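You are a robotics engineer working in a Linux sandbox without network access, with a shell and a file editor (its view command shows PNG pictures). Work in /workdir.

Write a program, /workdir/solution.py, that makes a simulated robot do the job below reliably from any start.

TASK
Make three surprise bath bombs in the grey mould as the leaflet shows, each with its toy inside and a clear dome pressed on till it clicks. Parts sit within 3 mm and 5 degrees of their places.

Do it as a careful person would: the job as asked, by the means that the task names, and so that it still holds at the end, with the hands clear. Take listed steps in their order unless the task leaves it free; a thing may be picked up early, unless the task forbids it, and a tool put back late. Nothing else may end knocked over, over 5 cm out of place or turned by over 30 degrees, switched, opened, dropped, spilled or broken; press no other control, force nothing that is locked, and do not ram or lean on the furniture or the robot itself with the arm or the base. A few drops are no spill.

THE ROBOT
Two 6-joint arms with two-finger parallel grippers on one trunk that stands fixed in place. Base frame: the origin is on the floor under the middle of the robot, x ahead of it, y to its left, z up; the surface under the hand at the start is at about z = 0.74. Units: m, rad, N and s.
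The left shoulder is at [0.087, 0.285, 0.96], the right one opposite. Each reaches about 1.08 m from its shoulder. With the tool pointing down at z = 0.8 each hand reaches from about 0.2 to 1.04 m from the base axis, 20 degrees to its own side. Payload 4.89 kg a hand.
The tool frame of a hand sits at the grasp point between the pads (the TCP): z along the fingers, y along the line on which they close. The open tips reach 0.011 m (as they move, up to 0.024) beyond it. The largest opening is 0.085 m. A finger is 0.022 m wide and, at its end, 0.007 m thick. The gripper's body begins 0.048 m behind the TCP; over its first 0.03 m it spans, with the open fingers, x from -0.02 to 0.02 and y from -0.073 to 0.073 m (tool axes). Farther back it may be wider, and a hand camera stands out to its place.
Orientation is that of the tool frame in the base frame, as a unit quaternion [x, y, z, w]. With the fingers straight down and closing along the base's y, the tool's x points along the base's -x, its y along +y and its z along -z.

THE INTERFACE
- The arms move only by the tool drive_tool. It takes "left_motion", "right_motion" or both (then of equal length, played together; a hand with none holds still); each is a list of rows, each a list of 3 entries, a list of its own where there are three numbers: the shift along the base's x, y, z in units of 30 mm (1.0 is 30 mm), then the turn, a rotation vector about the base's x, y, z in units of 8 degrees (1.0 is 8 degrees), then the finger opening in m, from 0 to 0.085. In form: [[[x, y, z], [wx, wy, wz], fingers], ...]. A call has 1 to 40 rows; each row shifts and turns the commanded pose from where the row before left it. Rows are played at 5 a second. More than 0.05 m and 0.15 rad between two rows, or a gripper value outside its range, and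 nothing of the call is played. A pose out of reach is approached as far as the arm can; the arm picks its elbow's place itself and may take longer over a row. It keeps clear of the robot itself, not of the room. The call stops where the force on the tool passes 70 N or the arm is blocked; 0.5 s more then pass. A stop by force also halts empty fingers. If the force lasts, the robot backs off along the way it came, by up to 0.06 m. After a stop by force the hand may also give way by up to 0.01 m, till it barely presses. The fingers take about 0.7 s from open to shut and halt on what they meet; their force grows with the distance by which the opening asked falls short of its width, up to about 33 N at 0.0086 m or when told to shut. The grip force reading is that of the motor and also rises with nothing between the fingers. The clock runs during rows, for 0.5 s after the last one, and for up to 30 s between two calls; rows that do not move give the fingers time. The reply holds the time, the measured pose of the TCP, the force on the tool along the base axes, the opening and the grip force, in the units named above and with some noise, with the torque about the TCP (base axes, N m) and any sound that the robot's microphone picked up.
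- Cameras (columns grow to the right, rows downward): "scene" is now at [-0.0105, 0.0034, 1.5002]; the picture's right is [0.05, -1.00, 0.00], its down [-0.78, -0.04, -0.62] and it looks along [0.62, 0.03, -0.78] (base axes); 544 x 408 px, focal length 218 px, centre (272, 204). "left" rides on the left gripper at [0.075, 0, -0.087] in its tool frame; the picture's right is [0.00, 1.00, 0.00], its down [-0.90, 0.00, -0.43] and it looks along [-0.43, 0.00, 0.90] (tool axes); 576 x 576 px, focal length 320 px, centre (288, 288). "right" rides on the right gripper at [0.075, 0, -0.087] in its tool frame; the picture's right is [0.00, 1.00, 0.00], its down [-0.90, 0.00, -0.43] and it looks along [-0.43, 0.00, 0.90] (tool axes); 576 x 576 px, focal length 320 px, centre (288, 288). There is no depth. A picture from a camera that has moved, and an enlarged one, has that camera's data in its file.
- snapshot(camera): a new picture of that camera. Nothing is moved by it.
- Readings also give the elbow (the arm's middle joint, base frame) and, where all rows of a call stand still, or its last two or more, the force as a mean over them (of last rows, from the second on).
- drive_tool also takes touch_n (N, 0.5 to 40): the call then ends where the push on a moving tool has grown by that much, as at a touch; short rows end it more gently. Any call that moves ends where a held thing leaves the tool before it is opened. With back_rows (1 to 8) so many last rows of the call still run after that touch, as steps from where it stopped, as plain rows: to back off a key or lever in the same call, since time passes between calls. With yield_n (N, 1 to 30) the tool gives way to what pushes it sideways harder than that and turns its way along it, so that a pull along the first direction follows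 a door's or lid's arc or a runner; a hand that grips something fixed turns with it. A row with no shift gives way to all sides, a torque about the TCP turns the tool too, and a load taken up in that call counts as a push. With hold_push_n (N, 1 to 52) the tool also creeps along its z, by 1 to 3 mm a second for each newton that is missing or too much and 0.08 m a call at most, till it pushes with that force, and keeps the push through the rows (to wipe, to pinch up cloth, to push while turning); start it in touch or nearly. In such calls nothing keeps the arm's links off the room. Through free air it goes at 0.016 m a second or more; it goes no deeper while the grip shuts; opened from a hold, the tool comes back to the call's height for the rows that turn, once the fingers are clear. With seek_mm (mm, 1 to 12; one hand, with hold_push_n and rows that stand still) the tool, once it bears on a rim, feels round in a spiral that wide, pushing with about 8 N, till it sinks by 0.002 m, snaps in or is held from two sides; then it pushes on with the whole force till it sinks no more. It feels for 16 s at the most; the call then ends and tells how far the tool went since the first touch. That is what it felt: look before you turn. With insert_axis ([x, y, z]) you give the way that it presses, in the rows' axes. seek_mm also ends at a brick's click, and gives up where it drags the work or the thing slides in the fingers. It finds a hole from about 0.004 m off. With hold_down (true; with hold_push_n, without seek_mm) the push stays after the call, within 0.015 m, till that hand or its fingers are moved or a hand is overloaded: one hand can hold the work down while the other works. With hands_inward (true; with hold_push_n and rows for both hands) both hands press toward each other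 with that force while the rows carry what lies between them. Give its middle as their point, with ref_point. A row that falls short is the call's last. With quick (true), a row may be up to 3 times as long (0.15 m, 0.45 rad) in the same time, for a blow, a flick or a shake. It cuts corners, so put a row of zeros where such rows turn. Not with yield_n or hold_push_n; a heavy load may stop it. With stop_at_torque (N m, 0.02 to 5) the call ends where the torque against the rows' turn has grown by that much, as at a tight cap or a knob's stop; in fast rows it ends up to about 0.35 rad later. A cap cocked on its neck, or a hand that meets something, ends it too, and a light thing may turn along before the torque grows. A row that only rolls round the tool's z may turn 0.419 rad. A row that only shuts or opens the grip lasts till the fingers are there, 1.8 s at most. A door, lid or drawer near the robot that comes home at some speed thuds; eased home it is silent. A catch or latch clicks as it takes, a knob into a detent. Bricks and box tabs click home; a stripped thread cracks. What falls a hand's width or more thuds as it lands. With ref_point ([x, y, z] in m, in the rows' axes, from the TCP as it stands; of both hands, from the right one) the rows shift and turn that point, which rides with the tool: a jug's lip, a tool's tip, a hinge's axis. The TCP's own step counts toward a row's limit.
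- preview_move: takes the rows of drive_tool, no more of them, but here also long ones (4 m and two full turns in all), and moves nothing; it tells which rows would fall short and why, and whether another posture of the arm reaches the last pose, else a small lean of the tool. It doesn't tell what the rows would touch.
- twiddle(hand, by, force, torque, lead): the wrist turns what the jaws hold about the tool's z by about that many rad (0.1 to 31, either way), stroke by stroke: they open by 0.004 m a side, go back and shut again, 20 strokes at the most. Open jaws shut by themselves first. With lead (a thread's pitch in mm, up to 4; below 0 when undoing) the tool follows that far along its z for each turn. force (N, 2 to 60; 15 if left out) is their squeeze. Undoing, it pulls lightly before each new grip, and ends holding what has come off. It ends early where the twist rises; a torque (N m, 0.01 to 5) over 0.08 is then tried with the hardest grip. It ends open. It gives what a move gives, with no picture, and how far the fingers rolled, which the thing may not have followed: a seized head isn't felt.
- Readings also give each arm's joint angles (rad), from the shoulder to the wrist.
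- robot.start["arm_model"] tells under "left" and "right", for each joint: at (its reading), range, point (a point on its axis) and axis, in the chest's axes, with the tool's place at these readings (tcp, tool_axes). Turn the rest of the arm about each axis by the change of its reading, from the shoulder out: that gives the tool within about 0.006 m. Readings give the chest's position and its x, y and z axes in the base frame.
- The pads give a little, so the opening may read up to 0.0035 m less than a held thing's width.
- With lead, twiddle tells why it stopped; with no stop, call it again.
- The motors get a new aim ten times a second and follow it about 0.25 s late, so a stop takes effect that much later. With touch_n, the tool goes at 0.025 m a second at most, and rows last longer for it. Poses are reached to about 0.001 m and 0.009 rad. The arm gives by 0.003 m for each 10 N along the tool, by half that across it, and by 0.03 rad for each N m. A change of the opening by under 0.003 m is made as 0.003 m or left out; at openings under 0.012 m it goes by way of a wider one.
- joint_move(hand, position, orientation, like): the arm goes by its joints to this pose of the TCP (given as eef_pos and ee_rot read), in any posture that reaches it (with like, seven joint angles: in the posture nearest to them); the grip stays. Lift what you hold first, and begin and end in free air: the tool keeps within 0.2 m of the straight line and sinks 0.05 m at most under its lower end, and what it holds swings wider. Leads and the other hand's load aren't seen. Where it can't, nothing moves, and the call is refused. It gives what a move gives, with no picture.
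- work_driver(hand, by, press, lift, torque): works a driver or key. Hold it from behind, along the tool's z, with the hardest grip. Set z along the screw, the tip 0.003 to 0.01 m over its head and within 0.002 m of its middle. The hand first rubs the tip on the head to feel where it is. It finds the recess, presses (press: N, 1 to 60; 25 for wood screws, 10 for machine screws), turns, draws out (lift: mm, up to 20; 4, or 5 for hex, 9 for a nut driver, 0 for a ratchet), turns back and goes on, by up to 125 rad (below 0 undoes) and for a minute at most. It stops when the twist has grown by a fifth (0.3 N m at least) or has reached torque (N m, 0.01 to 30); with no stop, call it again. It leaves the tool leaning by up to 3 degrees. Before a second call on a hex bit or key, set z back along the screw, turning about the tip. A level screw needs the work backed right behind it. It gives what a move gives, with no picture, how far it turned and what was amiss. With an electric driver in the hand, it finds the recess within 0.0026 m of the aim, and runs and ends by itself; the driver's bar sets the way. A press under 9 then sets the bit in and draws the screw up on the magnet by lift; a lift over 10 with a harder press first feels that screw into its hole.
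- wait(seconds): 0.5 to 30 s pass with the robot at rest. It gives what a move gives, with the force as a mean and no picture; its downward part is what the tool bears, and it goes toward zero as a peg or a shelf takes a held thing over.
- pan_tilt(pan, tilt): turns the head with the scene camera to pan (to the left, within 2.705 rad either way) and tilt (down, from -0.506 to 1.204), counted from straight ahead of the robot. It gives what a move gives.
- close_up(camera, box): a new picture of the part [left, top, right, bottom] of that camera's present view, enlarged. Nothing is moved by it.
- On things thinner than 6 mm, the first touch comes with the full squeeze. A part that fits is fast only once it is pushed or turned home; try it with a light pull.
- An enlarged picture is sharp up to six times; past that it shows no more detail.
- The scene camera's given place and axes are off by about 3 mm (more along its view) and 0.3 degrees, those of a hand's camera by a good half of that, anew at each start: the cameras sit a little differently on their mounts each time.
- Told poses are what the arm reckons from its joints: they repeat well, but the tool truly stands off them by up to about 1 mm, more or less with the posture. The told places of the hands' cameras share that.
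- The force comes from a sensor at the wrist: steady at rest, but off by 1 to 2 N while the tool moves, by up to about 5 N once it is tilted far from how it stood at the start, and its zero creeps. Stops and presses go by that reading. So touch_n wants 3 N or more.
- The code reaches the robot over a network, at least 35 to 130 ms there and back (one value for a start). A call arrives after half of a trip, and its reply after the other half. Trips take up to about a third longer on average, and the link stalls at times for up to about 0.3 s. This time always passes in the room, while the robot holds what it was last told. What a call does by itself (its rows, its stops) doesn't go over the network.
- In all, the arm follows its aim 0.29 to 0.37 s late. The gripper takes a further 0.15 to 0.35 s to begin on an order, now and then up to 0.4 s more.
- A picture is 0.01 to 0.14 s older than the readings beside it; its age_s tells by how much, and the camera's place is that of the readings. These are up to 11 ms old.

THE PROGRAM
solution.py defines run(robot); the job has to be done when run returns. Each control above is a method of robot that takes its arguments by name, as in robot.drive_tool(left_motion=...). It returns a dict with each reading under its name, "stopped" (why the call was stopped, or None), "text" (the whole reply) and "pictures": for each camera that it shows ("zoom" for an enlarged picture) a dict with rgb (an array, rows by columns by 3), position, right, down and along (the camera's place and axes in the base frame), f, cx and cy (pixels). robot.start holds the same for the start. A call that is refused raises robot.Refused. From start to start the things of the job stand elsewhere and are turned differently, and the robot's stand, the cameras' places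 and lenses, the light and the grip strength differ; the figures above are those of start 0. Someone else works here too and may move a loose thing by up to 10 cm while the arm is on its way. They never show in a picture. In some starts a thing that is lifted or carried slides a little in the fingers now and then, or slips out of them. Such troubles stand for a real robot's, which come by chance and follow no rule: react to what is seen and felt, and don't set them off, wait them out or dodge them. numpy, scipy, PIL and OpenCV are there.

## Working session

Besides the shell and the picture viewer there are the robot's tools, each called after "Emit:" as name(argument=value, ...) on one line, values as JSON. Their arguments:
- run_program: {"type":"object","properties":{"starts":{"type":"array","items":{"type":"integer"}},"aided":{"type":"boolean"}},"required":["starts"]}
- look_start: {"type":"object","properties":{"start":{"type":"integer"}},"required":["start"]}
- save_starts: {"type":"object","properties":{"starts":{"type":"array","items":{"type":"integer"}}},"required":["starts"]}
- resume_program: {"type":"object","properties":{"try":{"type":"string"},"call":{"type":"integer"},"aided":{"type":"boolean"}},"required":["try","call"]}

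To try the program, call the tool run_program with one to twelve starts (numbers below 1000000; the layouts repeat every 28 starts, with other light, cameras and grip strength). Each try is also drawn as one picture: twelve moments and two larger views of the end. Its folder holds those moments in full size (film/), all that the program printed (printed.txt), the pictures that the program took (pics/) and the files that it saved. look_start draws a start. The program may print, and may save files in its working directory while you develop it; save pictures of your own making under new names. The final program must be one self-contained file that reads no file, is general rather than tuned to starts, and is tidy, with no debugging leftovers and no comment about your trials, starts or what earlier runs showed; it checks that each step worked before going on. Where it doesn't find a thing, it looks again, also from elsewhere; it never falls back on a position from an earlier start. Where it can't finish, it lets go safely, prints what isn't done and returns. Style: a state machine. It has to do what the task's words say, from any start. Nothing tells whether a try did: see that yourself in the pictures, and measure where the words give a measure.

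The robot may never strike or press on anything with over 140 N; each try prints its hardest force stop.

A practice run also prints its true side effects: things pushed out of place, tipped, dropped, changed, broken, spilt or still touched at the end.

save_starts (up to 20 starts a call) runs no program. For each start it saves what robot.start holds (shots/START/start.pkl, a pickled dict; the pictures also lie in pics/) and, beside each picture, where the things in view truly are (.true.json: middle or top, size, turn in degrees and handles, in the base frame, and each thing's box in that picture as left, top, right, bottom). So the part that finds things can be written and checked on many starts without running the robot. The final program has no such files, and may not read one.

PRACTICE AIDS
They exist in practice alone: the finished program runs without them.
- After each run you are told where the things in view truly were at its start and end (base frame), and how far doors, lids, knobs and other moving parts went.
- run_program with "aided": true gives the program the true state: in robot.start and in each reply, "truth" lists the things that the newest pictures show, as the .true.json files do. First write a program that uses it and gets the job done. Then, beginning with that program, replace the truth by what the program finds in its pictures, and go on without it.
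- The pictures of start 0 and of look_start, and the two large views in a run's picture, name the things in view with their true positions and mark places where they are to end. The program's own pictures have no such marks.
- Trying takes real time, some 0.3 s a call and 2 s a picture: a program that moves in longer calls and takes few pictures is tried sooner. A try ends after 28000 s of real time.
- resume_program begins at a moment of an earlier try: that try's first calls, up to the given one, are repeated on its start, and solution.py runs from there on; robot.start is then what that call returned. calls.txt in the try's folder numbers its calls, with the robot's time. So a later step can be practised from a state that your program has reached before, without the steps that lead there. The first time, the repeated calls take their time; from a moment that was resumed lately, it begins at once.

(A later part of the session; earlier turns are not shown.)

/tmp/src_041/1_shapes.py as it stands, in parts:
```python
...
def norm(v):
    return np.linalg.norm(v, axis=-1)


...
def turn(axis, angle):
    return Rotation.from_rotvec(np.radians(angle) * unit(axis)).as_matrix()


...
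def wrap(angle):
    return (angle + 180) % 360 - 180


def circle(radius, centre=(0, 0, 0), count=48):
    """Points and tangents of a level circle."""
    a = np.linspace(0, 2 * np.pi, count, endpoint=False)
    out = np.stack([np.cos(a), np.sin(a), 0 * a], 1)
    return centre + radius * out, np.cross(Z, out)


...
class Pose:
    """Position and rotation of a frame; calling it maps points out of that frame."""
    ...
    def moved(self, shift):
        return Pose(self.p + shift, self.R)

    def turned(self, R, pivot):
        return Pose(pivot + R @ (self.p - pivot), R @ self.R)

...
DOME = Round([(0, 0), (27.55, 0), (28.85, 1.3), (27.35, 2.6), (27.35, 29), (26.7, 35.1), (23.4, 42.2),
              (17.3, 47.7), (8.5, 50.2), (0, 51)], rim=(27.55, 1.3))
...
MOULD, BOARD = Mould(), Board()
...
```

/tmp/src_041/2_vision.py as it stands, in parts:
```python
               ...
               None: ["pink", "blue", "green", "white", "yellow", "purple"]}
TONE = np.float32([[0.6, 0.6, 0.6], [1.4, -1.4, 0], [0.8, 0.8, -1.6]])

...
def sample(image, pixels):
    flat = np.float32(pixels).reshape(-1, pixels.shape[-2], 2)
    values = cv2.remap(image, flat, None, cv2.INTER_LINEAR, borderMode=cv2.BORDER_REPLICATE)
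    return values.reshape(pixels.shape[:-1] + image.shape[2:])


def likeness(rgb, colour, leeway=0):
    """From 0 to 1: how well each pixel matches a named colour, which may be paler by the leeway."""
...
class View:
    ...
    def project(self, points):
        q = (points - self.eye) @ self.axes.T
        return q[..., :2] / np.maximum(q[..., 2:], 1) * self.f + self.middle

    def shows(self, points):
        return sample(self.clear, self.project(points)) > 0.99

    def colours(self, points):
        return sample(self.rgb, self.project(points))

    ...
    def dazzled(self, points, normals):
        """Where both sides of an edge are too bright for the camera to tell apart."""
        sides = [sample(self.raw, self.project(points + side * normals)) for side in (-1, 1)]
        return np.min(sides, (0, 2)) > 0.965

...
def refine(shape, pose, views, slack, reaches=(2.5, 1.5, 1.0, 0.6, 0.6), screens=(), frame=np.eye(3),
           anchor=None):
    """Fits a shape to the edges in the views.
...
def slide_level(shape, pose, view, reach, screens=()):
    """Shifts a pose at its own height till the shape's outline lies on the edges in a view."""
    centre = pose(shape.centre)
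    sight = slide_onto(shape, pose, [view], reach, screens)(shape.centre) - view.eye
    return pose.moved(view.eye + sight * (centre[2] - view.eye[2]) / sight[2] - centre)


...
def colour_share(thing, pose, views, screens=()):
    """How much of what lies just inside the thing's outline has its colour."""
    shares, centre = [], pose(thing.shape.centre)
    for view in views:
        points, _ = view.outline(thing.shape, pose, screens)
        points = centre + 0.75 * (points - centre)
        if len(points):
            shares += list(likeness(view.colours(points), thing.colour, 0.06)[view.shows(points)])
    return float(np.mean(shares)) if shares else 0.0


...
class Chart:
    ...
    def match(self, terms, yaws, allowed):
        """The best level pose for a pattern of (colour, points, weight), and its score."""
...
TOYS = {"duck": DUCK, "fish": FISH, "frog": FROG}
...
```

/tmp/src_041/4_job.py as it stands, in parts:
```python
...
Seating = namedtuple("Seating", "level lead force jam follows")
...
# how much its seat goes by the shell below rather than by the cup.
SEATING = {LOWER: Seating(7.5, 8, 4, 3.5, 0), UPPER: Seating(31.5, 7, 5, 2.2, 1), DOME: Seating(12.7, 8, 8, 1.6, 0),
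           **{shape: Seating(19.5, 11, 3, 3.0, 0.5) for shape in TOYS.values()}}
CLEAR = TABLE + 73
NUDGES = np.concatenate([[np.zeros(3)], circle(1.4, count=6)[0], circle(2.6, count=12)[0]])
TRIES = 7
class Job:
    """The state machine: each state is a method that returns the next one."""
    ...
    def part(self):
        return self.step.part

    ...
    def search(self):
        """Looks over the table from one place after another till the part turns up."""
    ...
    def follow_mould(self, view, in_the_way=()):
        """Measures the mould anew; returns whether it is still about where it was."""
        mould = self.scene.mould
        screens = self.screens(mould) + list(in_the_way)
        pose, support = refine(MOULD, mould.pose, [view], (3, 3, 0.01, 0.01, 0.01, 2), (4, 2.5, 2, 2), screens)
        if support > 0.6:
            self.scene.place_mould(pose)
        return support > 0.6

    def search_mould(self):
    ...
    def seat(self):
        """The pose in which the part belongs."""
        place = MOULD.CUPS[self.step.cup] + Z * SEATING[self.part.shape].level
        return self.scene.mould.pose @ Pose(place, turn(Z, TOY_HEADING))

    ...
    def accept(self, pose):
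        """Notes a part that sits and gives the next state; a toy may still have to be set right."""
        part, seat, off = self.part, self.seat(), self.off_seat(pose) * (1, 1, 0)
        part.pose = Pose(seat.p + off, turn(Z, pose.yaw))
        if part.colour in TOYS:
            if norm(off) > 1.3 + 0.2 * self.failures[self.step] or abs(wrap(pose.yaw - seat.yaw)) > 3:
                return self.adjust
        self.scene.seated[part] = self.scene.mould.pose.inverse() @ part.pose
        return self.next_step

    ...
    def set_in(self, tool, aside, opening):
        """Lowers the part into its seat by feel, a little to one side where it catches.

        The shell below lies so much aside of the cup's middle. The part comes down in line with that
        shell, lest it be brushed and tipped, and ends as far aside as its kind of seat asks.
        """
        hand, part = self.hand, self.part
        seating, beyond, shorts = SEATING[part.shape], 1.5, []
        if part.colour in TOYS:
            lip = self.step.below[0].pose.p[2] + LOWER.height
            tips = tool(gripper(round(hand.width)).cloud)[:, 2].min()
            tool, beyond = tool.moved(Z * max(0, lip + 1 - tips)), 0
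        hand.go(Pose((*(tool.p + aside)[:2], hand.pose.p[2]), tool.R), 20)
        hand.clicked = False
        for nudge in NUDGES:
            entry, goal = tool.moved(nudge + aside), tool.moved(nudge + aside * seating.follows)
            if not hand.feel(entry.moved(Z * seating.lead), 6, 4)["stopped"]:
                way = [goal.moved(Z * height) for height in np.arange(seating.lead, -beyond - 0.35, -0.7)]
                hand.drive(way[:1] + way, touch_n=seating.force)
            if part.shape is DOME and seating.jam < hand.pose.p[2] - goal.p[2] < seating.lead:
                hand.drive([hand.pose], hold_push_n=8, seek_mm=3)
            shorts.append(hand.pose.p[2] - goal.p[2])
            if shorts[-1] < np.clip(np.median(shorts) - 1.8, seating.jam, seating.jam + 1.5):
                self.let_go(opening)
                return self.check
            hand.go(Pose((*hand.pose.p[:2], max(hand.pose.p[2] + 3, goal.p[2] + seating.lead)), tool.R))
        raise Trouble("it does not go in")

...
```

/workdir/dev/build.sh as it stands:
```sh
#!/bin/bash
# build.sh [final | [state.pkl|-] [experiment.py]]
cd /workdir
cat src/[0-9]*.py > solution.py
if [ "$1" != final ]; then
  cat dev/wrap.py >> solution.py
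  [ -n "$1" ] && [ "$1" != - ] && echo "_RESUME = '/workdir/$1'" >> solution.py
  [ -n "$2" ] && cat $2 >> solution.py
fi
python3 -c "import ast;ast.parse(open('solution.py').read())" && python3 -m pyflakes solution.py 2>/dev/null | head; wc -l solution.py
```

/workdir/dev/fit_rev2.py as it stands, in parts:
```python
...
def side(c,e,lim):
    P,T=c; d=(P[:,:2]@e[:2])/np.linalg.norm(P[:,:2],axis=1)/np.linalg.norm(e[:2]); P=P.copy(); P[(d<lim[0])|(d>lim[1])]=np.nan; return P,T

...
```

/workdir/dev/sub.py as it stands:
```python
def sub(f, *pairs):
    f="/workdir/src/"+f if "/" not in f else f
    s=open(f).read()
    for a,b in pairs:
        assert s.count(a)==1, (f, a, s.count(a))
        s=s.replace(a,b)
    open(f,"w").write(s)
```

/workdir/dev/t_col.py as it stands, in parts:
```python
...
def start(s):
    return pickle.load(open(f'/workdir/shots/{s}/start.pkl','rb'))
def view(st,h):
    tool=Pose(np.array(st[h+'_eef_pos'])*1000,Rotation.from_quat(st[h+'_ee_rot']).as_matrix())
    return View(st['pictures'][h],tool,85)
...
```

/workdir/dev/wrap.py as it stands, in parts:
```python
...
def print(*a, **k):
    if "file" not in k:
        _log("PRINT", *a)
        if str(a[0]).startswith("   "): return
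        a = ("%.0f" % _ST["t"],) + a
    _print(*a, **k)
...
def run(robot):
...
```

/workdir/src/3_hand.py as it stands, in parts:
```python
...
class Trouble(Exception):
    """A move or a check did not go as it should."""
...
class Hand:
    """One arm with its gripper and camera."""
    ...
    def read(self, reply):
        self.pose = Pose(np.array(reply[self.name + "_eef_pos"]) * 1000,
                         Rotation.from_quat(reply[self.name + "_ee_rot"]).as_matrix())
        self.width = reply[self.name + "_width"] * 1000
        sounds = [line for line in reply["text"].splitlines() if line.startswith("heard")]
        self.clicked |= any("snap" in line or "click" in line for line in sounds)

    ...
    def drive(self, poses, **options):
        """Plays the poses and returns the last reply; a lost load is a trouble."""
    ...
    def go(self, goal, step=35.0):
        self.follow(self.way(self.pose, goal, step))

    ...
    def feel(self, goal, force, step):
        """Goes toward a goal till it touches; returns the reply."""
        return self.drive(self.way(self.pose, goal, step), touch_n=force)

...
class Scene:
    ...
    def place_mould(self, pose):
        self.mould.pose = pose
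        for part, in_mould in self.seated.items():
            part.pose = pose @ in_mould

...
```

View /tmp/a.png

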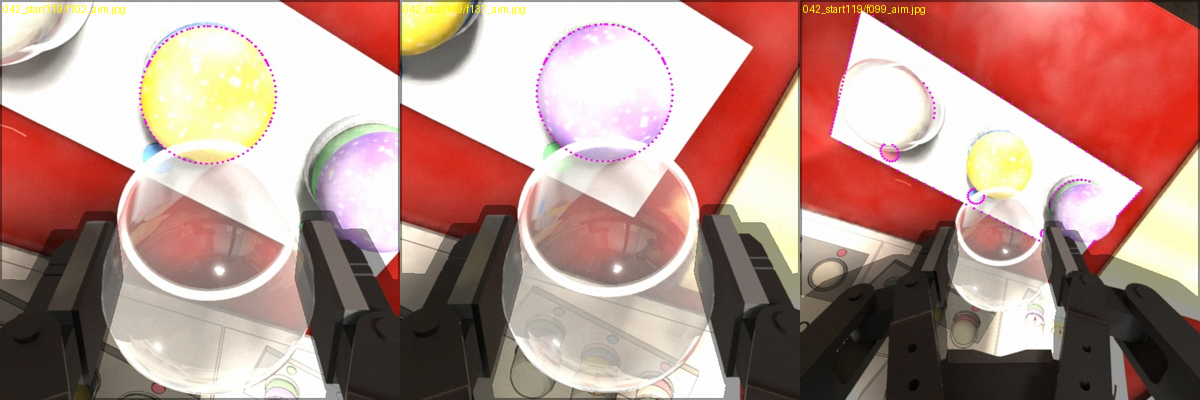

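```bash
cd /workdir; grep -h VERDICT runs/0*/printed.txt | grep -oE "(duck|fish|frog) [0-9.]+mm [+-][0-9]+[+-][0-9]+" | python3 -c "
import sys,re,collections as c
R=[re.match(r'(\w+) (\S+)mm ([+-]\d+)([+-]\d+)',l).groups() for l in sys.stdin]
print(len(R))
for n,f in (('head',lambda r:int(r[2])),('spin',lambda r:int(r[3])),('sum',lambda r:int(r[2])+int(r[3]))): print(n,sorted(c.Counter(map(f,R)).items()))
print(sorted(float(r[1]) for r in R)[-12:])
"
for s in 91 94; do grep -E "CHECK (fish|frog)" -A4 runs/042_start$s/log.txt | grep -E "Toy|off|Mould" | cut -c1-150; done; grep -c "SET_IN dome" runs/042*/log.txt | tr '\n' ' '; echo; for f in runs/042*/log.txt; do awk '/SET_IN dome/{t=$1; on=1; s=""} on&&/goal/{g=$0} on&&/drive/{s=$0} on&&/CHECK/{print $1-t, substr(g,12,130), "|", substr(s,18,60); on=0}' $f; done | cut -c1-200
```

```text
43
head [(-3, 2), (-2, 3), (-1, 7), (0, 22), (1, 8), (2, 1)]
spin [(-2, 3), (-1, 4), (0, 28), (1, 6), (2, 2)]
sum [(-5, 1), (-3, 1), (-2, 2), (-1, 10), (0, 20), (1, 6), (2, 2), (3, 1)]
[1.1, 1.1, 1.2, 1.2, 1.2, 1.2, 1.4, 1.5, 1.5, 1.7, 1.7, 2.0]
 301 #148    fit f042 Mould [672.7 -52.5 740. ] t0.0 y81.5 s0.97 err [-0.3  0.5 -0.2] true t0 y82.0
 301 #149    fit f043 Toy [666.6 -51.7 759.5] t0.0 y51.7 s0.94 err [-0.4  0.3 -0. ] true t0 y52.0
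 301 #149    off [-0.2 -0.1 -0. ] 0.1 0.0 cam [ 1.1 -0.3 -2.1] [('lower', 761, 0), ('tiny ', 770, 0)]
 355 #173    fit f050 Mould [672.7 -52.7 740. ] t0.0 y81.4 s1.00 err [-0.3  0.3 -0.2] true t0 y82.0
 355 #174    fit f051 Toy [678.8  27.5 759.5] t0.2 y49.5 s0.96 err [-0.2 -0.5  0. ] true t0 y49.0
 355 #174    off [0.1 0.2 0. ] -1.9 0.2 cam [ 1.1 -0.3 -2.1] [('lower', 761, 0), ('tiny ', 770, 0)]
 289 #148    fit f042 Mould [625.  -81.4 740. ] t0.0 y90.2 s0.97 err [ 0.  -0.4 -0.2] true t0 y90.0
 289 #149    fit f043 Toy [621.3 -78.8 759.5] t1.3 y58.2 s0.51 err [0.5 1.2 0. ] true t0 y41.0
 289 #149    fit f044 Toy [622.3 -78.9 759.5] t1.1 y68.8 s0.50 err [1.1 1.  0. ] true t0 y41.0
 289 #149    fit f045 Toy [620.7 -81.  759.5] t1.4 y47.1 s0.70 err [-0.  -1.1 -0. ] true t0 y41.0
 312 #162    fit f046 Mould [624.9 -81.4 740. ] t0.0 y90.2 s0.98 err [-0.1 -0.4 -0.2] true t0 y90.0
 312 #163    fit f047 Toy [618.6 -82.2 759.5] t0.5 y57.5 s0.95 err [-0.4 -0.1  0. ] true t0 y57.0
 312 #163    off [-0.3 -0.7 -0. ] -2.7 0.5 cam [ 0.7 -1.8 -0.2] [('lower', 761, 0), ('tiny ', 770, 0)]
 362 #187    fit f054 Mould [625.1 -81.2 740. ] t0.0 y90.1 s0.95 err [ 0.1 -0.2 -0.2] true t0 y90.0
 362 #188    fit f055 Toy [619.4  -4.2 759.6] t0.1 y56.2 s0.97 err [-0.6 -0.1  0.1] true t0 y56.0
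 362 #188    off [ 0.5 -3.   0.1] -3.9 0.1 cam [ 0.7 -1.8 -0.2] [('lower', 761, 0), ('tiny ', 770, 0)]
 389 #201    fit f056 Mould [625.4 -81.9 740. ] t0.0 y90.1 s1.00 err [ 0.4 -0.9 -0.2] true t0 y90.0
 389 #202    fit f057 Toy [618.7  -1.8 759.6] t0.4 y60.7 s0.97 err [-0.3 -0.8  0.1] true t0 y60.0
 389 #202    off [-0.5  0.1  0.1] 0.6 0.4 cam [ 0.7 -1.8 -0.2] [('lower', 761, 0), ('tiny ', 770, 0)]
runs/042_start112/log.txt:4 runs/042_start113/log.txt:3 runs/042_start119/log.txt:1 runs/042_start89/log.txt:3 runs/042_start90/log.txt:3 runs/042_start91/log.txt:3 runs/042_start92/log.txt:3 runs/042_start93/log.txt:3 runs/042_start94/log.txt:3 runs/042_start95/log.txt:3 runs/042_start96/log.txt:3 runs/042_start97/log.txt:3 
14   goal [652.1  75.1 784.5] aside [ 0.8 -0. ] lean 0.6 held [-0.3  0.3 31.8] planned [ 0.   0.  31.9] | e [652.1  75.1 784.6] F [-0.2, -0.1, 4.6] w 56.4  
32   goal [652.5  -7.6 787.4] aside [-0.3 -0.5] lean 14.1 held [ 3.1  0.3 35. ] planned [ 3.8 -0.  34.3] | e [652.5  -7.5 792. ] F [0.0, -0.3, 1.0] w 56.0 stopped in r
15   goal [664.4  -2.6 783.8] aside [-0.4 -0.2] lean 0.8 held [ 0.7 -0.  31.1] planned [ 0.   0.  31.9] | e [664.6  -2.3 784.8] F [-1.4, -1.3, 7.0] w 56.4  
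14   goal [669.5 -82.6 785.7] aside [-0.5 -0.8] lean 0.3 held [-0.3  0.1 33. ] planned [ 0.   0.  31.9] | e [669.7 -82.4 786.5] F [-1.4, -0.7, 4.7] w 56.4  
31   goal [625.4 110.5 785.4] aside [ 0.2 -0.6] lean 0.6 held [-0.4 -0.2 32.8] planned [ 0.   0.  31.9] | e [625.  110.4 789.2] F [1.1, 0.4, 0.0] w 54.7 stopped in ro
32   goal [626.9  29.8 784.6] aside [0.1 0.9] lean 0.4 held [-0.5 -0.2 31.9] planned [ 0.   0.  31.9] | e [627.   29.3 788.4] F [1.0, 0.2, 0.7] w 55.2 stopped in ro
14   goal [627.9 -49.5 786. ] aside [ 0.2 -2.1] lean 0.7 held [ 0.3  0.2 33.4] planned [ 0.   0.  31.9] | e [627.9 -49.2 786.6] F [0.3, 0.0, 6.2] w 54.7  
14   goal [ 655.9 -129.4  784.7] aside [ 0.3 -0.7] lean 0.5 held [ 0.5  0.3 32.1] planned [ 0.   0.  31.9] | e [ 656.  -129.3  784.3] F [0.5, -0.6, 3.1] w 56.0  
13   goal [712.  114.9 784.6] aside [-0.5  0.1] lean 0.6 held [ 0.2 -0.  31.9] planned [ 0.   0.  31.9] | e [712.  115.5 784.7] F [-0.3, -0.3, 3.3] w 56.3  
14   goal [667.5  47.9 783.8] aside [1.1 1.7] lean 0.2 held [-0.4  0.3 31.1] planned [ 0.   0.  31.9] | e [668.3  48.2 783.6] F [-1.4, -0.7, 4.1] w 56.3  
13   goal [623.9 -18.8 784.3] aside [ 0.8 -0.1] lean 0.7 held [-0.6  0.3 31.6] planned [ 0.   0.  31.9] | e [624.  -18.6 784.2] F [-0.2, -0.3, 2.5] w 56.3  
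13   goal [646.5 169.6 783.9] aside [0.  0.1] lean 0.4 held [ 0.5 -0.2 31.2] planned [ 0.   0.  31.9] | e [646.6 170.2 784. ] F [-1.2, -0.4, 4.4] w 54.3  
13   goal [645.   89.2 785.6] aside [ 0.4 -0.1] lean 0.3 held [-0.9 -0.5 32.9] planned [ 0.   0.  31.9] | e [645.5  89.5 785.1] F [-0.6, 0.0, 2.1] w 56.4  
13   goal [645.3   9.3 783.6] aside [0.3 0. ] lean 0.8 held [-1.2 -0.3 30.9] planned [ 0.   0.  31.9] | e [645.4   9.6 783.8] F [-0.9, -0.4, 4.8] w 55.1  
31   goal [ 654.9 -130.3  784.3] aside [ 0.1 -0.6] lean 0.8 held [-0.4 -0.4 31.7] planned [ 0.   0.  31.9] | e [ 653.8 -130.2  788.8] F [0.7, 0.1, 0.2] w 55.5 stopped in
13   goal [664.2 -49.9 784.4] aside [0.9 0.1] lean 0.9 held [-0.4 -0.4 31.7] planned [ 0.   0.  31.9] | e [664.7 -49.9 784.2] F [-0.3, -0.6, 4.7] w 55.5  
14   goal [675.6  28.8 783.8] aside [1.2 2.1] lean 0.5 held [-0.3 -0.  31.1] planned [ 0.   0.  31.9] | e [676.1  28.9 783.7] F [-0.4, -0.1, 4.1] w 56.1  
12   goal [544.7 130.8 784.9] aside [ 0.  -0.7] lean 0.1 held [-0.2  0.2 32.2] planned [ 0.   0.  31.9] | e [544.7 130.8 784.7] F [0.1, 0.0, 2.9] w 56.3  
14   goal [532.7  52.  785.4] aside [0.5 0.4] lean 0.3 held [-0.2 -0.4 32.7] planned [ 0.   0.  31.9] | e [533.1  51.8 785.4] F [-0.9, 0.4, 4.9] w 54.7  
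13   goal [520.9 -26.8 784.3] aside [ 0.1 -0. ] lean 0.1 held [-0.1 -0.2 31.6] planned [ 0.   0.  31.9] | e [520.7 -27.1 784.2] F [0.1, 0.2, 3.5] w 55.6  
13   goal [ 581.2 -190.1  784.3] aside [0.6 0.3] lean 0.3 held [-0.2  0.2 31.6] planned [ 0.   0.  31.9] | e [ 581.5 -189.8  783.9] F [0.1, -0.1, 2.4] w 56.4  
13   goal [ 560.2 -111.9  784.3] aside [ 0.1 -0.2] lean 0.1 held [ 0.4  0.3 31.6] planned [ 0.   0.  31.9] | e [ 560.4 -111.9  783.8] F [-0.4, 0.6, 3.7] w 55.9  
13   goal [540.1 -34.6 785. ] aside [0.1 0.1] lean 0.5 held [ 0.6  0.2 32.3] planned [ 0.   0.  31.9] | e [539.8 -34.4 784.7] F [-0.6, 0.1, 2.1] w 56.4  
13   goal [ 618.4 -161.3  783.8] aside [ 0.5 -0.7] lean 0.4 held [-0.5  0.  31. ] planned [ 0.   0.  31.9] | e [ 617.9 -161.3  784. ] F [-1.4, 0.0, 4.5] w 54.4  
13   goal [618.2 -81.8 785. ] aside [-0.7 -0.5] lean 0.6 held [-1.1 -0.1 32.2] planned [ 0.   0.  31.9] | e [618.2 -81.9 784.8] F [-0.8, -0.3, 2.1] w 56.4  
13   goal [618.4  -2.4 784.5] aside [0.3 0.1] lean 0.5 held [-0.4 -0.1 31.8] planned [ 0.   0.  31.9] | e [618.5  -2.2 784.7] F [-1.3, -0.8, 4.3] w 55.2  
31   goal [720.6  70.9 785.3] aside [ 0.1 -1.1] lean 0.3 held [ 0.1  0.1 32.6] planned [ 0.   0.  31.9] | e [719.8  70.1 790.2] F [0.5, -0.7, 1.0] w 55.7 stopped in r
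13   goal [717.6  -9.2 785.2] aside [0.3 0.3] lean 1.1 held [-0.8 -0.4 32.5] planned [ 0.   0.  31.9] | e [718.   -9.3 784.9] F [-0.6, 0.1, 3.9] w 56.4  
13   goal [717.5 -89.  784.2] aside [ 0.7 -1.3] lean 0.9 held [-0.5 -0.1 31.5] planned [ 0.   0.  31.9] | e [717.6 -89.1 784.1] F [-0.6, -0.1, 2.9] w 56.4  
14   goal [701.  -21.9 785.3] aside [-0.7 -0.1] lean 0.2 held [-0.5  0.2 32.6] planned [ 0.   0.  31.9] | e [701.3 -21.6 785.2] F [-0.6, 0.2, 3.6] w 55.6  
13   goal [ 709.  -100.9  784.8] aside [0.4 0.4] lean 0.4 held [-1.  -0.2 32.1] planned [ 0.   0.  31.9] | e [ 709.1 -101.3  784.2] F [0.1, 0.4, 2.1] w 56.3  
14   goal [ 718.6 -179.8  785.5] aside [-0.7 -1.2] lean 0.7 held [ 0.2 -0.1 32.8] planned [ 0.   0.  31.9] | e [ 719.2 -179.6  784.7] F [-0.4, -0.1, 2.4] w 56.0  
16   goal [612.3  64.2 783. ] aside [1.2 0.6] lean 1.0 held [-0.6 -0.6 30.3] planned [ 0.   0.  31.9] | e [612.7  63.9 783. ] F [-0.3, 0.2, 1.7] w 54.4 stopped in r
13   goal [608.8 -16.1 785.5] aside [-0.2  0.2] lean 0.7 held [-0.5 -0.4 32.8] planned [ 0.   0.  31.9] | e [609.4 -16.1 785.5] F [0.8, -0.5, 2.6] w 56.3  
14   goal [605.  -96.2 784.2] aside [ 1.  -0.5] lean 1.0 held [-1.1  0.1 31.5] planned [ 0.   0.  31.9] | e [605.2 -96.2 784.6] F [-0.8, -0.3, 4.8] w 56.0  
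```

```bash
cd /workdir; ls runs/042_start91/*.pkl | tr '\n' ' '; grep -n "LOCATE dome" runs/042_start91/log.txt; cat > dev/e_torque.py <<'E'

def _exp_set_in(self, tool, aside, opening):
    hand = self.hand
    hand.go(Pose((*(tool.p + aside)[:2], hand.pose.p[2]), tool.R), 20)
    hand.feel(tool.moved(aside + Z * 8), 6, 4)
    def wrench(r): return np.array(r["right_contact_force"]), np.array(r["right_ft_torque"]) * 1000
    for off in [np.zeros(3)] + list(circle(1.3, count=8)[0]) + list(circle(2.0, count=4)[0]):
        goal = tool.moved(off)
        hand.go(goal.moved(Z * 8))
        f0, t0 = wrench(hand.drive([hand.pose] * 2))
        way = [goal.moved(Z * h) for h in np.arange(8, 1.2, -0.7)]
        r = hand.drive(way[:1] + way, touch_n=5)
        short = hand.pose.p[2] - goal.p[2]
        fa, ta = wrench(r)
        r = hand.drive([hand.pose.moved(-Z * 1.2)] * 3)
        f, t = wrench(r); f, t = f - f0, t - t0
        rz = -33
        print("off", off[:2], "short %.1f" % short, "stop F", fa - f0, ta - t0, "F", f, "T", t, "at", np.array([rz * f[0] - t[1], t[0] + rz * f[1]]) / f[2])
        hand.go(Pose((*hand.pose.p[:2], goal.p[2] + 8), tool.R))
    return None
Job.set_in = _exp_set_in
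E
```

```text
runs/042_start91/state_124.pkl runs/042_start91/state_149.pkl runs/042_start91/state_174.pkl runs/042_start91/state_200.pkl runs/042_start91/state_208.pkl runs/042_start91/state_23.pkl runs/042_start91/state_233.pkl runs/042_start91/state_247.pkl runs/042_start91/state_275.pkl runs/042_start91/state_303.pkl runs/042_start91/state_308.pkl runs/042_start91/state_334.pkl runs/042_start91/state_339.pkl runs/042_start91/state_365.pkl runs/042_start91/state_370.pkl runs/042_start91/state_48.pkl runs/042_start91/state_73.pkl runs/042_start91/state_98.pkl 198: 549 #276 LOCATE dome for the pink cup w 84.9
219: 625 #308 LOCATE dome for the blue cup w 0.0
240: 684 #339 LOCATE dome for the green cup w 0.0
```

```bash
cd /workdir; dev/build.sh runs/042_start91/state_275.pkl dev/e_torque.py
```

```text
1809 solution.py
```

Emit:
resume_program(try="042_start91", call=275, aided=true)

```text
start 91: the program ran to its end; ended at 687 s after 86 calls; force stops 0; side effects: bomb dome2 is still touched; picture: runs/043_start91/film.png
truly, at the start (base frame, m): three cup mould middle [0.673, -0.053, 0.749], turned 82.0 degrees; lower shell middle [0.576, 0.15, 0.761], turned -103.0 degrees; tiny toy duck middle [0.587, -0.361, 0.758], turned 134.0 degrees; upper shell middle [0.683, 0.22, 0.759], turned -19.0 degrees; lower shell middle [0.625, 0.32, 0.761], turned -90.0 degrees; tiny toy fish middle [0.603, -0.308, 0.758], turned 10.0 degrees; upper shell middle [0.715, 0.15, 0.759], turned -90.0 degrees; lower shell middle [0.592, 0.232, 0.761], turned 167.0 degrees; tiny toy frog middle [0.561, -0.284, 0.758], turned 114.0 degrees; upper shell middle [0.727, 0.306, 0.759], turned -144.0 degrees; mould dome middle [0.676, -0.243, 0.773],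 turned -39.0 degrees; mould dome middle [0.672, -0.341, 0.773], turned -51.0 degrees; mould dome middle [0.707, -0.444, 0.773], turned -171.0 degrees; toy and dome board middle [0.656, -0.354, 0.744], turned -92.0 degrees; shell board middle [0.67, 0.235, 0.744], turned -90.0 degrees; kitchen scale tare button middle [0.817, 0.34, 0.759], slid to -0.0 (shut 0.0, open 0.002)
truly, at the end (base frame, m): three cup mould middle [0.673, -0.052, 0.749], turned 82.0 degrees; lower shell middle [0.654, -0.131, 0.761], turned -130.0 degrees; upper shell middle [0.655, -0.131, 0.783], turned -47.0 degrees; lower shell middle [0.667, -0.051, 0.761], turned -114.0 degrees; upper shell middle [0.666, -0.052, 0.783], turned -110.0 degrees; lower shell middle [0.679, 0.027, 0.761], turned 144.0 degrees; upper shell middle [0.679, 0.027, 0.783], turned -119.0 degrees; mould dome middle [0.676, -0.243, 0.773], turned -39.0 degrees; mould dome middle [0.654, -0.133, 0.785], turned -142.0 degrees; toy and dome board middle [0.656, -0.354, 0.744], turned -92.0 degrees; leaflet middle [0.882, -0.06, 0.873], turned -90.0 degrees; strip and cover board middle [0.72, -0.322, 0.558], turned -90.0 degrees; shell board middle [0.67, 0.235, 0.744], turned -90.0 degrees; measuring jug middle [0.865, -0.475, 0.812], turned -90.0 degrees; fizzer board middle [0.72, 0.202, 0.554], turned -90.0 degrees; mould lid middle [1.082, -0.011, 0.774], turned to -0.0 degrees (shut 0.0, open 172.0)
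truly, parts that move: kitchen scale tare button slides from 0 (shut) to 2 (open) mm: -0 at the start, -0 to -0 on the way, -0 at the end; mould lid turns from 0 (shut) to 172 (open) degrees: -0 at the start, -0 to -0 on the way, -0 at the end
590 off [0. 0.] short 5.0 stop F [1.4 0.6 0.8] [-60. 150. -10.] F [0.8 0.2 3. ] T [-50. 120. -10.] at [-48.8 -18.9]
598 off [1.3 0. ] short 4.9 stop F [-0.6  0.1  0.4] [ -30. -120.   20.] F [-0.8  0.1  2.5] T [-80. -90.  10.] at [ 46.6 -33.3]
606 off [0.9 0.9] short 5.0 stop F [-0.4  0.4  1.1] [-60. -80.  10.] F [-1.1  0.4  2.8] T [-110. -140.    0.] at [ 63. -44.]
614 off [0.  1.3] short 4.9 stop F [-0.5  0.6  1.4] [-120. -110.   10.] F [-1.2  0.3  3.4] T [-100. -160.   10.] at [ 58.7 -32.3]
622 off [-0.9  0.9] short 4.9 stop F [-0.4  0.3  0.8] [ -30. -120.  -10.] F [-1.2  0.1  3. ] T [ -30. -170.    0.] at [ 69.9 -11.1]
630 off [-1.3  0. ] short 5.3 stop F [0.6 0.  0.5] [ 0. 30.  0.] F [-0.1 -0.3  2.8] T [20. 20. 10.] at [-6.  10.7]
638 off [-0.9 -0.9] short 5.2 stop F [ 0.3 -0.7  1. ] [110. -10.   0.] F [-0.4 -0.8  2.8] T [100. -40.  10.] at [19.  45.1]
646 off [-0.  -1.3] short 5.0 stop F [-0.2 -0.6  1.6] [110. -20.   0.] F [-0.6 -1.1  3.6] T [160.   0.  20.] at [ 5.5 54.5]
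653 off [ 0.9 -0.9] short 5.0 stop F [-0.9 -0.3  3.2] [ 60. -10.  20.] F [-0.2 -0.4  3.9] T [130.  50.  20.] at [-11.1  36.7]
662 off [2. 0.] short 4.7 stop F [-0.2  0.4  3.7] [-170.  160.    0.] F [1.9 0.1 5.9] T [-140.  180.   70.] at [-41.1 -24.3]
670 off [0. 2.] short 5.1 stop F [-0.3  0.2  1.1] [-70. -40.  10.] F [-0.4  0.3  2.9] T [-100.  -20.   10.] at [ 11.4 -37.9]
678 off [-2.  0.] short 5.5 stop F [0.1 0.1 0.3] [-10. -10.   0.] F [-0.4 -0.2  2.4] T [ 10. -70.  10.] at [34.7  6.9]
686 off [-0. -2.] short 5.2 stop F [ 0.8 -0.1  1.7] [20. 70.  0.] F [ 0.2 -0.2  3.9] T [20. 50. 10.] at [-14.5   6.8]
687 VERDICT duck 1.0mm -1-3 | BAD [('D', (np.float64(3.2457259050097242), 785, 2, 136.0, 'e'))] | fish 0.2mm +0+0 | BAD [('D', None)] | frog 0.8mm -3+0 | BAD [('D', None)]
```

```bash
cd /workdir; cat > dev/t_catch.py <<'E'
import glob,re,numpy as np
rows=[]
for f in sorted(glob.glob('/workdir/runs/0[2-4]*/log.txt')):
    L=open(f).read().splitlines()
    for i,l in enumerate(L):
        if 'SET_IN dome' in l:
            j=i
            while j>0 and 'AIM dome' not in L[j]: j-=1
            fits=[x for x in L[j:i] if ' fit ' in x and 'true' in x]
            m=[x for x in fits if 'Mould' in x]; d=[x for x in fits if 'Round' in x]
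            if not m or len(d)<2: continue
            my=float(m[-1].split(' y')[-1]); dy=float(d[-2].split(' y')[-1])
            g=re.search(r'goal \[(.*?)\]',L[i+1]); 
            if not g or i+3>=len(L): continue
            gz=float(g.group(1).split()[2])
            k=re.search(r'drive \[(.*?)\]',L[i+3])
            if not k: continue
            short=float(k.group(1).split()[2])-gz
            w=float(l.split(' w ')[-1])
            rows.append((dy-my,short,w,f.split('/')[-2]))
print(len(rows), sum(r[1]>2.5 for r in rows))
for N in (8,10,12,14,16,18,20,24):
    a=np.radians([r[0]*N for r in rows if r[1]>2.5]); print(N, round(abs(np.exp(1j*a).mean()),2), round(np.degrees(np.angle(np.exp(1j*a).mean()))/N,1))
for P in (30,22.5):
    print(P, 'caught', sorted(round(r[0]%P) for r in rows if r[1]>2.5)); print(' ok', sorted(round(r[0]%P) for r in rows if r[1]<=2.5))
E
python3 dev/t_catch.py
```

```text
172 51
8 0.02 -21.4
10 0.08 -1.2
12 0.41 13.0
14 0.21 -1.0
16 0.09 6.0
18 0.11 6.4
20 0.16 -5.7
24 0.0 3.9
30 caught [2, 3, 5, 5, 5, 6, 7, 7, 7, 7, 8, 8, 9, 9, 10, 10, 11, 11, 12, 12, 12, 12, 12, 12, 13, 13, 14, 14, 15, 15, 15, 15, 15, 16, 17, 17, 17, 18, 18, 19, 19, 19, 19, 20, 21, 22, 22, 23, 26, 27, 29]
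 ok [0, 0, 0, 0, 1, 1, 1, 1, 1, 2, 2, 2, 2, 3, 3, 3, 3, 3, 3, 4, 5, 5, 5, 6, 6, 6, 7, 7, 7, 7, 8, 8, 8, 8, 9, 9, 9, 9, 9, 9, 10, 10, 11, 11, 11, 11, 11, 11, 11, 12, 12, 12, 13, 13, 13, 13, 14, 14, 14, 14, 14, 14, 14, 14, 14, 15, 15, 15, 15, 16, 16, 17, 18, 18, 18, 18, 18, 19, 19, 19, 19, 20, 20, 20, 21, 21, 22, 22, 22, 22, 23, 23, 23, 24, 25, 25, 26, 26, 26, 26, 27, 27, 27, 28, 28, 28, 29, 29, 29, 29, 29, 29, 29, 29, 29, 29, 29, 29, 29, 29, 29]
22.5 caught [0, 0, 0, 1, 2, 2, 3, 4, 4, 4, 4, 4, 5, 6, 6, 6, 6, 7, 8, 8, 8, 10, 10, 10, 10, 10, 11, 11, 12, 12, 12, 12, 12, 12, 14, 14, 15, 15, 16, 18, 18, 18, 19, 20, 20, 20, 20, 21, 22, 22, 22]
 ok [0, 0, 0, 1, 2, 2, 2, 3, 3, 4, 4, 4, 6, 6, 6, 6, 6, 6, 6, 6, 6, 6, 6, 6, 6, 6, 6, 7, 7, 7, 7, 7, 8, 8, 8, 8, 8, 8, 8, 8, 8, 8, 8, 9, 9, 10, 10, 10, 10, 10, 10, 10, 10, 10, 10, 10, 11, 11, 11, 11, 11, 11, 11, 12, 12, 12, 12, 12, 12, 12, 12, 12, 13, 13, 14, 14, 14, 14, 14, 14, 14, 14, 14, 14, 14, 14, 14, 15, 15, 16, 16, 16, 16, 16, 16, 16, 16, 17, 17, 17, 18, 18, 18, 18, 18, 18, 19, 19, 20, 20, 20, 20, 20, 20, 21, 21, 22, 22, 22, 22, 22]
```

```bash
cd /workdir; cat > dev/e_torque.py <<'E'

def _exp_set_in(self, tool, aside, opening):
    hand = self.hand
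    hand.go(Pose((*(tool.p + aside)[:2], hand.pose.p[2]), tool.R), 20)
    hand.feel(tool.moved(aside + Z * 8), 6, 4)
    c = self.seat().p
    for spin, offs in [(s, [np.zeros(3)]) for s in (0, 5, 10, 15, 20, 25)] + [(s, list(circle(0.9, count=4)[0]) + list(circle(1.7, count=4)[0])) for s in (14, 6)]:
      out = []
      for off in offs:
        goal = tool.turned(turn(Z, spin), c).moved(off)
        hand.go(goal.moved(Z * 8))
        way = [goal.moved(Z * h) for h in np.arange(8, 1.2, -0.7)]
        r = hand.drive(way[:1] + way, touch_n=8)
        out.append("%.1f" % (hand.pose.p[2] - goal.p[2]))
        hand.go(Pose((*hand.pose.p[:2], goal.p[2] + 8), goal.R))
      print("spin", spin, out)
    return None
Job.set_in = _exp_set_in
E
dev/build.sh runs/042_start91/state_275.pkl dev/e_torque.py
```

```text
1806 solution.py
```

Emit:
resume_program(try="042_start91", call=275, aided=true)

```text
start 91: the program ran to its end; ended at 707 s after 90 calls; force stops 0; side effects: bomb dome2 is still touched; picture: runs/044_start91/film.png
truly, at the start (base frame, m): three cup mould middle [0.673, -0.053, 0.749], turned 82.0 degrees; lower shell middle [0.576, 0.15, 0.761], turned -103.0 degrees; tiny toy duck middle [0.587, -0.361, 0.758], turned 134.0 degrees; upper shell middle [0.683, 0.22, 0.759], turned -19.0 degrees; lower shell middle [0.625, 0.32, 0.761], turned -90.0 degrees; tiny toy fish middle [0.603, -0.308, 0.758], turned 10.0 degrees; upper shell middle [0.715, 0.15, 0.759], turned -90.0 degrees; lower shell middle [0.592, 0.232, 0.761], turned 167.0 degrees; tiny toy frog middle [0.561, -0.284, 0.758], turned 114.0 degrees; upper shell middle [0.727, 0.306, 0.759], turned -144.0 degrees; mould dome middle [0.676, -0.243, 0.773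], turned -39.0 degrees; mould dome middle [0.672, -0.341, 0.773], turned -51.0 degrees; mould dome middle [0.707, -0.444, 0.773], turned -171.0 degrees; toy and dome board middle [0.656, -0.354, 0.744], turned -92.0 degrees; shell board middle [0.67, 0.235, 0.744], turned -90.0 degrees; kitchen scale tare button middle [0.817, 0.34, 0.759], slid to -0.0 (shut 0.0, open 0.002)
truly, at the end (base frame, m): three cup mould middle [0.672, -0.054, 0.749], turned 82.0 degrees; lower shell middle [0.655, -0.132, 0.761], turned -126.0 degrees; upper shell middle [0.655, -0.131, 0.783], turned -43.0 degrees; lower shell middle [0.667, -0.052, 0.761], turned -114.0 degrees; upper shell middle [0.666, -0.052, 0.783], turned -110.0 degrees; lower shell middle [0.679, 0.027, 0.761], turned 144.0 degrees; upper shell middle [0.679, 0.027, 0.783], turned -119.0 degrees; mould dome middle [0.676, -0.243, 0.773], turned -39.0 degrees; mould dome middle [0.655, -0.132, 0.786], turned -128.0 degrees; toy and dome board middle [0.656, -0.354, 0.744], turned -92.0 degrees; leaflet middle [0.882, -0.06, 0.873], turned -90.0 degrees; strip and cover board middle [0.72, -0.322, 0.558], turned -90.0 degrees; shell board middle [0.67, 0.235, 0.744], turned -90.0 degrees; measuring jug middle [0.865, -0.475, 0.812], turned -90.0 degrees; fizzer board middle [0.72, 0.202, 0.554], turned -90.0 degrees
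truly, parts that move: kitchen scale tare button slides from 0 (shut) to 2 (open) mm: -0 at the start, -0 to -0 on the way, -0 at the end
590 spin 0 ['1.6']
595 spin 5 ['2.1']
600 spin 10 ['2.1']
606 spin 15 ['1.8']
611 spin 20 ['4.7']
616 spin 25 ['4.8']
662 spin 14 ['4.6', '4.6', '1.4', '4.5', '4.5', '4.3', '4.6', '4.5']
707 spin 6 ['2.5', '4.7', '1.6', '1.4', '4.5', '4.3', '4.8', '2.0']
707 VERDICT BAD [('T', None), ('D', (np.float64(0.3937054345109004), 786, 0, 150.0, 'e'))] | BAD [('T', None), ('D', None)] | BAD [('T', None), ('D', None)]
```

```bash
cd /workdir; python3 - <<'E'
import sys; sys.path.insert(0,'dev')
from sub import sub
sub('2_vision.py',
('''    """How much of what lies just inside the thing's outline has its colour."""''',
 '''    """How much of what lies just inside the thing's outline has its colour; glare counts half."""'''),
('''            shares += list(likeness(view.colours(points), thing.colour, 0.06)[view.shows(points)])''',
 '''            glare = sample(view.raw, view.project(points)).max(-1) > GLARE
            shares += list(np.maximum(likeness(view.colours(points), thing.colour, 0.06), glare / 2)[view.shows(points)])'''),
("return np.min(sides, (0, 2)) > 0.965","return np.min(sides, (0, 2)) > GLARE"),
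("TONE = np.float32(","GLARE = 0.965\nTONE = np.float32("))
sub('4_job.py',
("DOME: Seating(12.7, 8, 8, 1.6, 0)","DOME: Seating(12.7, 8, 6, 2.4, 0)"),
("NUDGES = np.concatenate([[np.zeros(3)], circle(1.4, count=6)[0], circle(2.6, count=12)[0]])",
 "NUDGES = np.concatenate([np.zeros((3, 3)), circle(1.0, count=6)[0], circle(2.2, count=10)[0]])"),
('''        pose, support = refine(MOULD, mould.pose, [view], (3, 3, 0.01, 0.01, 0.01, 2), (4, 2.5, 2, 2), screens)
        if support > 0.6:
            self.scene.place_mould(pose)
        return support > 0.6
''','''        starts = (mould.pose, slide_level(MOULD, mould.pose, view, 12, screens))
        fits = [refine(MOULD, start, [view], (3, 3, 0.01, 0.01, 0.01, 2), (4, 2.5, 2, 2), screens) for start in starts]
        pose, support = max(fits, key=lambda fit: fit.support)
        if support > 0.6:
            self.scene.place_mould(pose)
        return support > 0.6
'''),
('''            if norm(off) > 1.3 + 0.2 * self.failures[self.step] or abs(wrap(pose.yaw - seat.yaw)) > 3:''',
 '''            leeway = 1 + self.failures[self.step] / TRIES
            if norm(off) > 1.3 * leeway or abs(wrap(pose.yaw - seat.yaw)) > 1.7 * leeway:'''),
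('''"""Lowers the part into its seat by feel, a little to one side where it catches.''',
 '''"""Lowers the part into its seat by feel; where it catches, a little twisted or to one side.'''),
('''        for nudge in NUDGES:
            entry, goal = tool.moved(nudge + aside), tool.moved(nudge + aside * seating.follows)
''','''        for count, nudge in enumerate(NUDGES):
            twist = ((12.5 * count + 15) % 30 - 15) * (part.colour not in TOYS)
            tried = tool.turned(turn(Z, twist), self.seat().p).moved(nudge)
            entry, goal = tried.moved(aside), tried.moved(aside * seating.follows)
'''),
('''            if part.shape is DOME and seating.jam < hand.pose.p[2] - goal.p[2] < seating.lead:
                hand.drive([hand.pose], hold_push_n=8, seek_mm=3)
''',''),
("goal.p[2] + seating.lead)), tool.R))","goal.p[2] + seating.lead)), goal.R))"))
E
dev/build.sh
```

```text
1792 solution.py
```

```bash
cd /workdir; cat > dev/e_drop.py <<'E'

_drive0 = Hand.drive; _RNG = []; _DROPPED = set()
def _drive(self, poses, **options):
    if not _RNG: _RNG.append(np.random.default_rng(int(abs(self.robot.start["pictures"]["scene"]["position"][0]) * 1e7) + _SEED))
    rng = _RNG[0]
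    key = (len(_JOB[0].scene.seated) if _JOB and _JOB[0].scene else 0, _ST["state"])
    if self.held and _ST["state"] in ("aim", "set_in") and key not in _DROPPED and len(poses) < 39:
        _DROPPED.add(key)
        if rng.random() < (0.33 if _ST["state"] == "aim" else 0.07):
            k = int(len(poses) * rng.random() ** 0.6); rows = self.rows(poses[:k + 4])
            for row in rows[k:]: row[2] = (self.width + 5) / 1000
            self.read(self.robot.drive_tool(**{self.name + "_motion": rows + [[[0, 0, 0], [0, 0, 0], rows[-1][2]]] * 2}))
            self.held = None; self.asked = round(self.width)
            raise Trouble("DROP at %s" % poses[min(k + 1, len(poses) - 1)].p.round())
    return _drive0(self, poses, **options)
Hand.drive = _drive
_JOB = []; _SEED = 0
def _exp(job): _JOB.append(job); Job.run(job)
_EXP = _exp
E
dev/build.sh - dev/e_drop.py
```

```text
1811 solution.py
```

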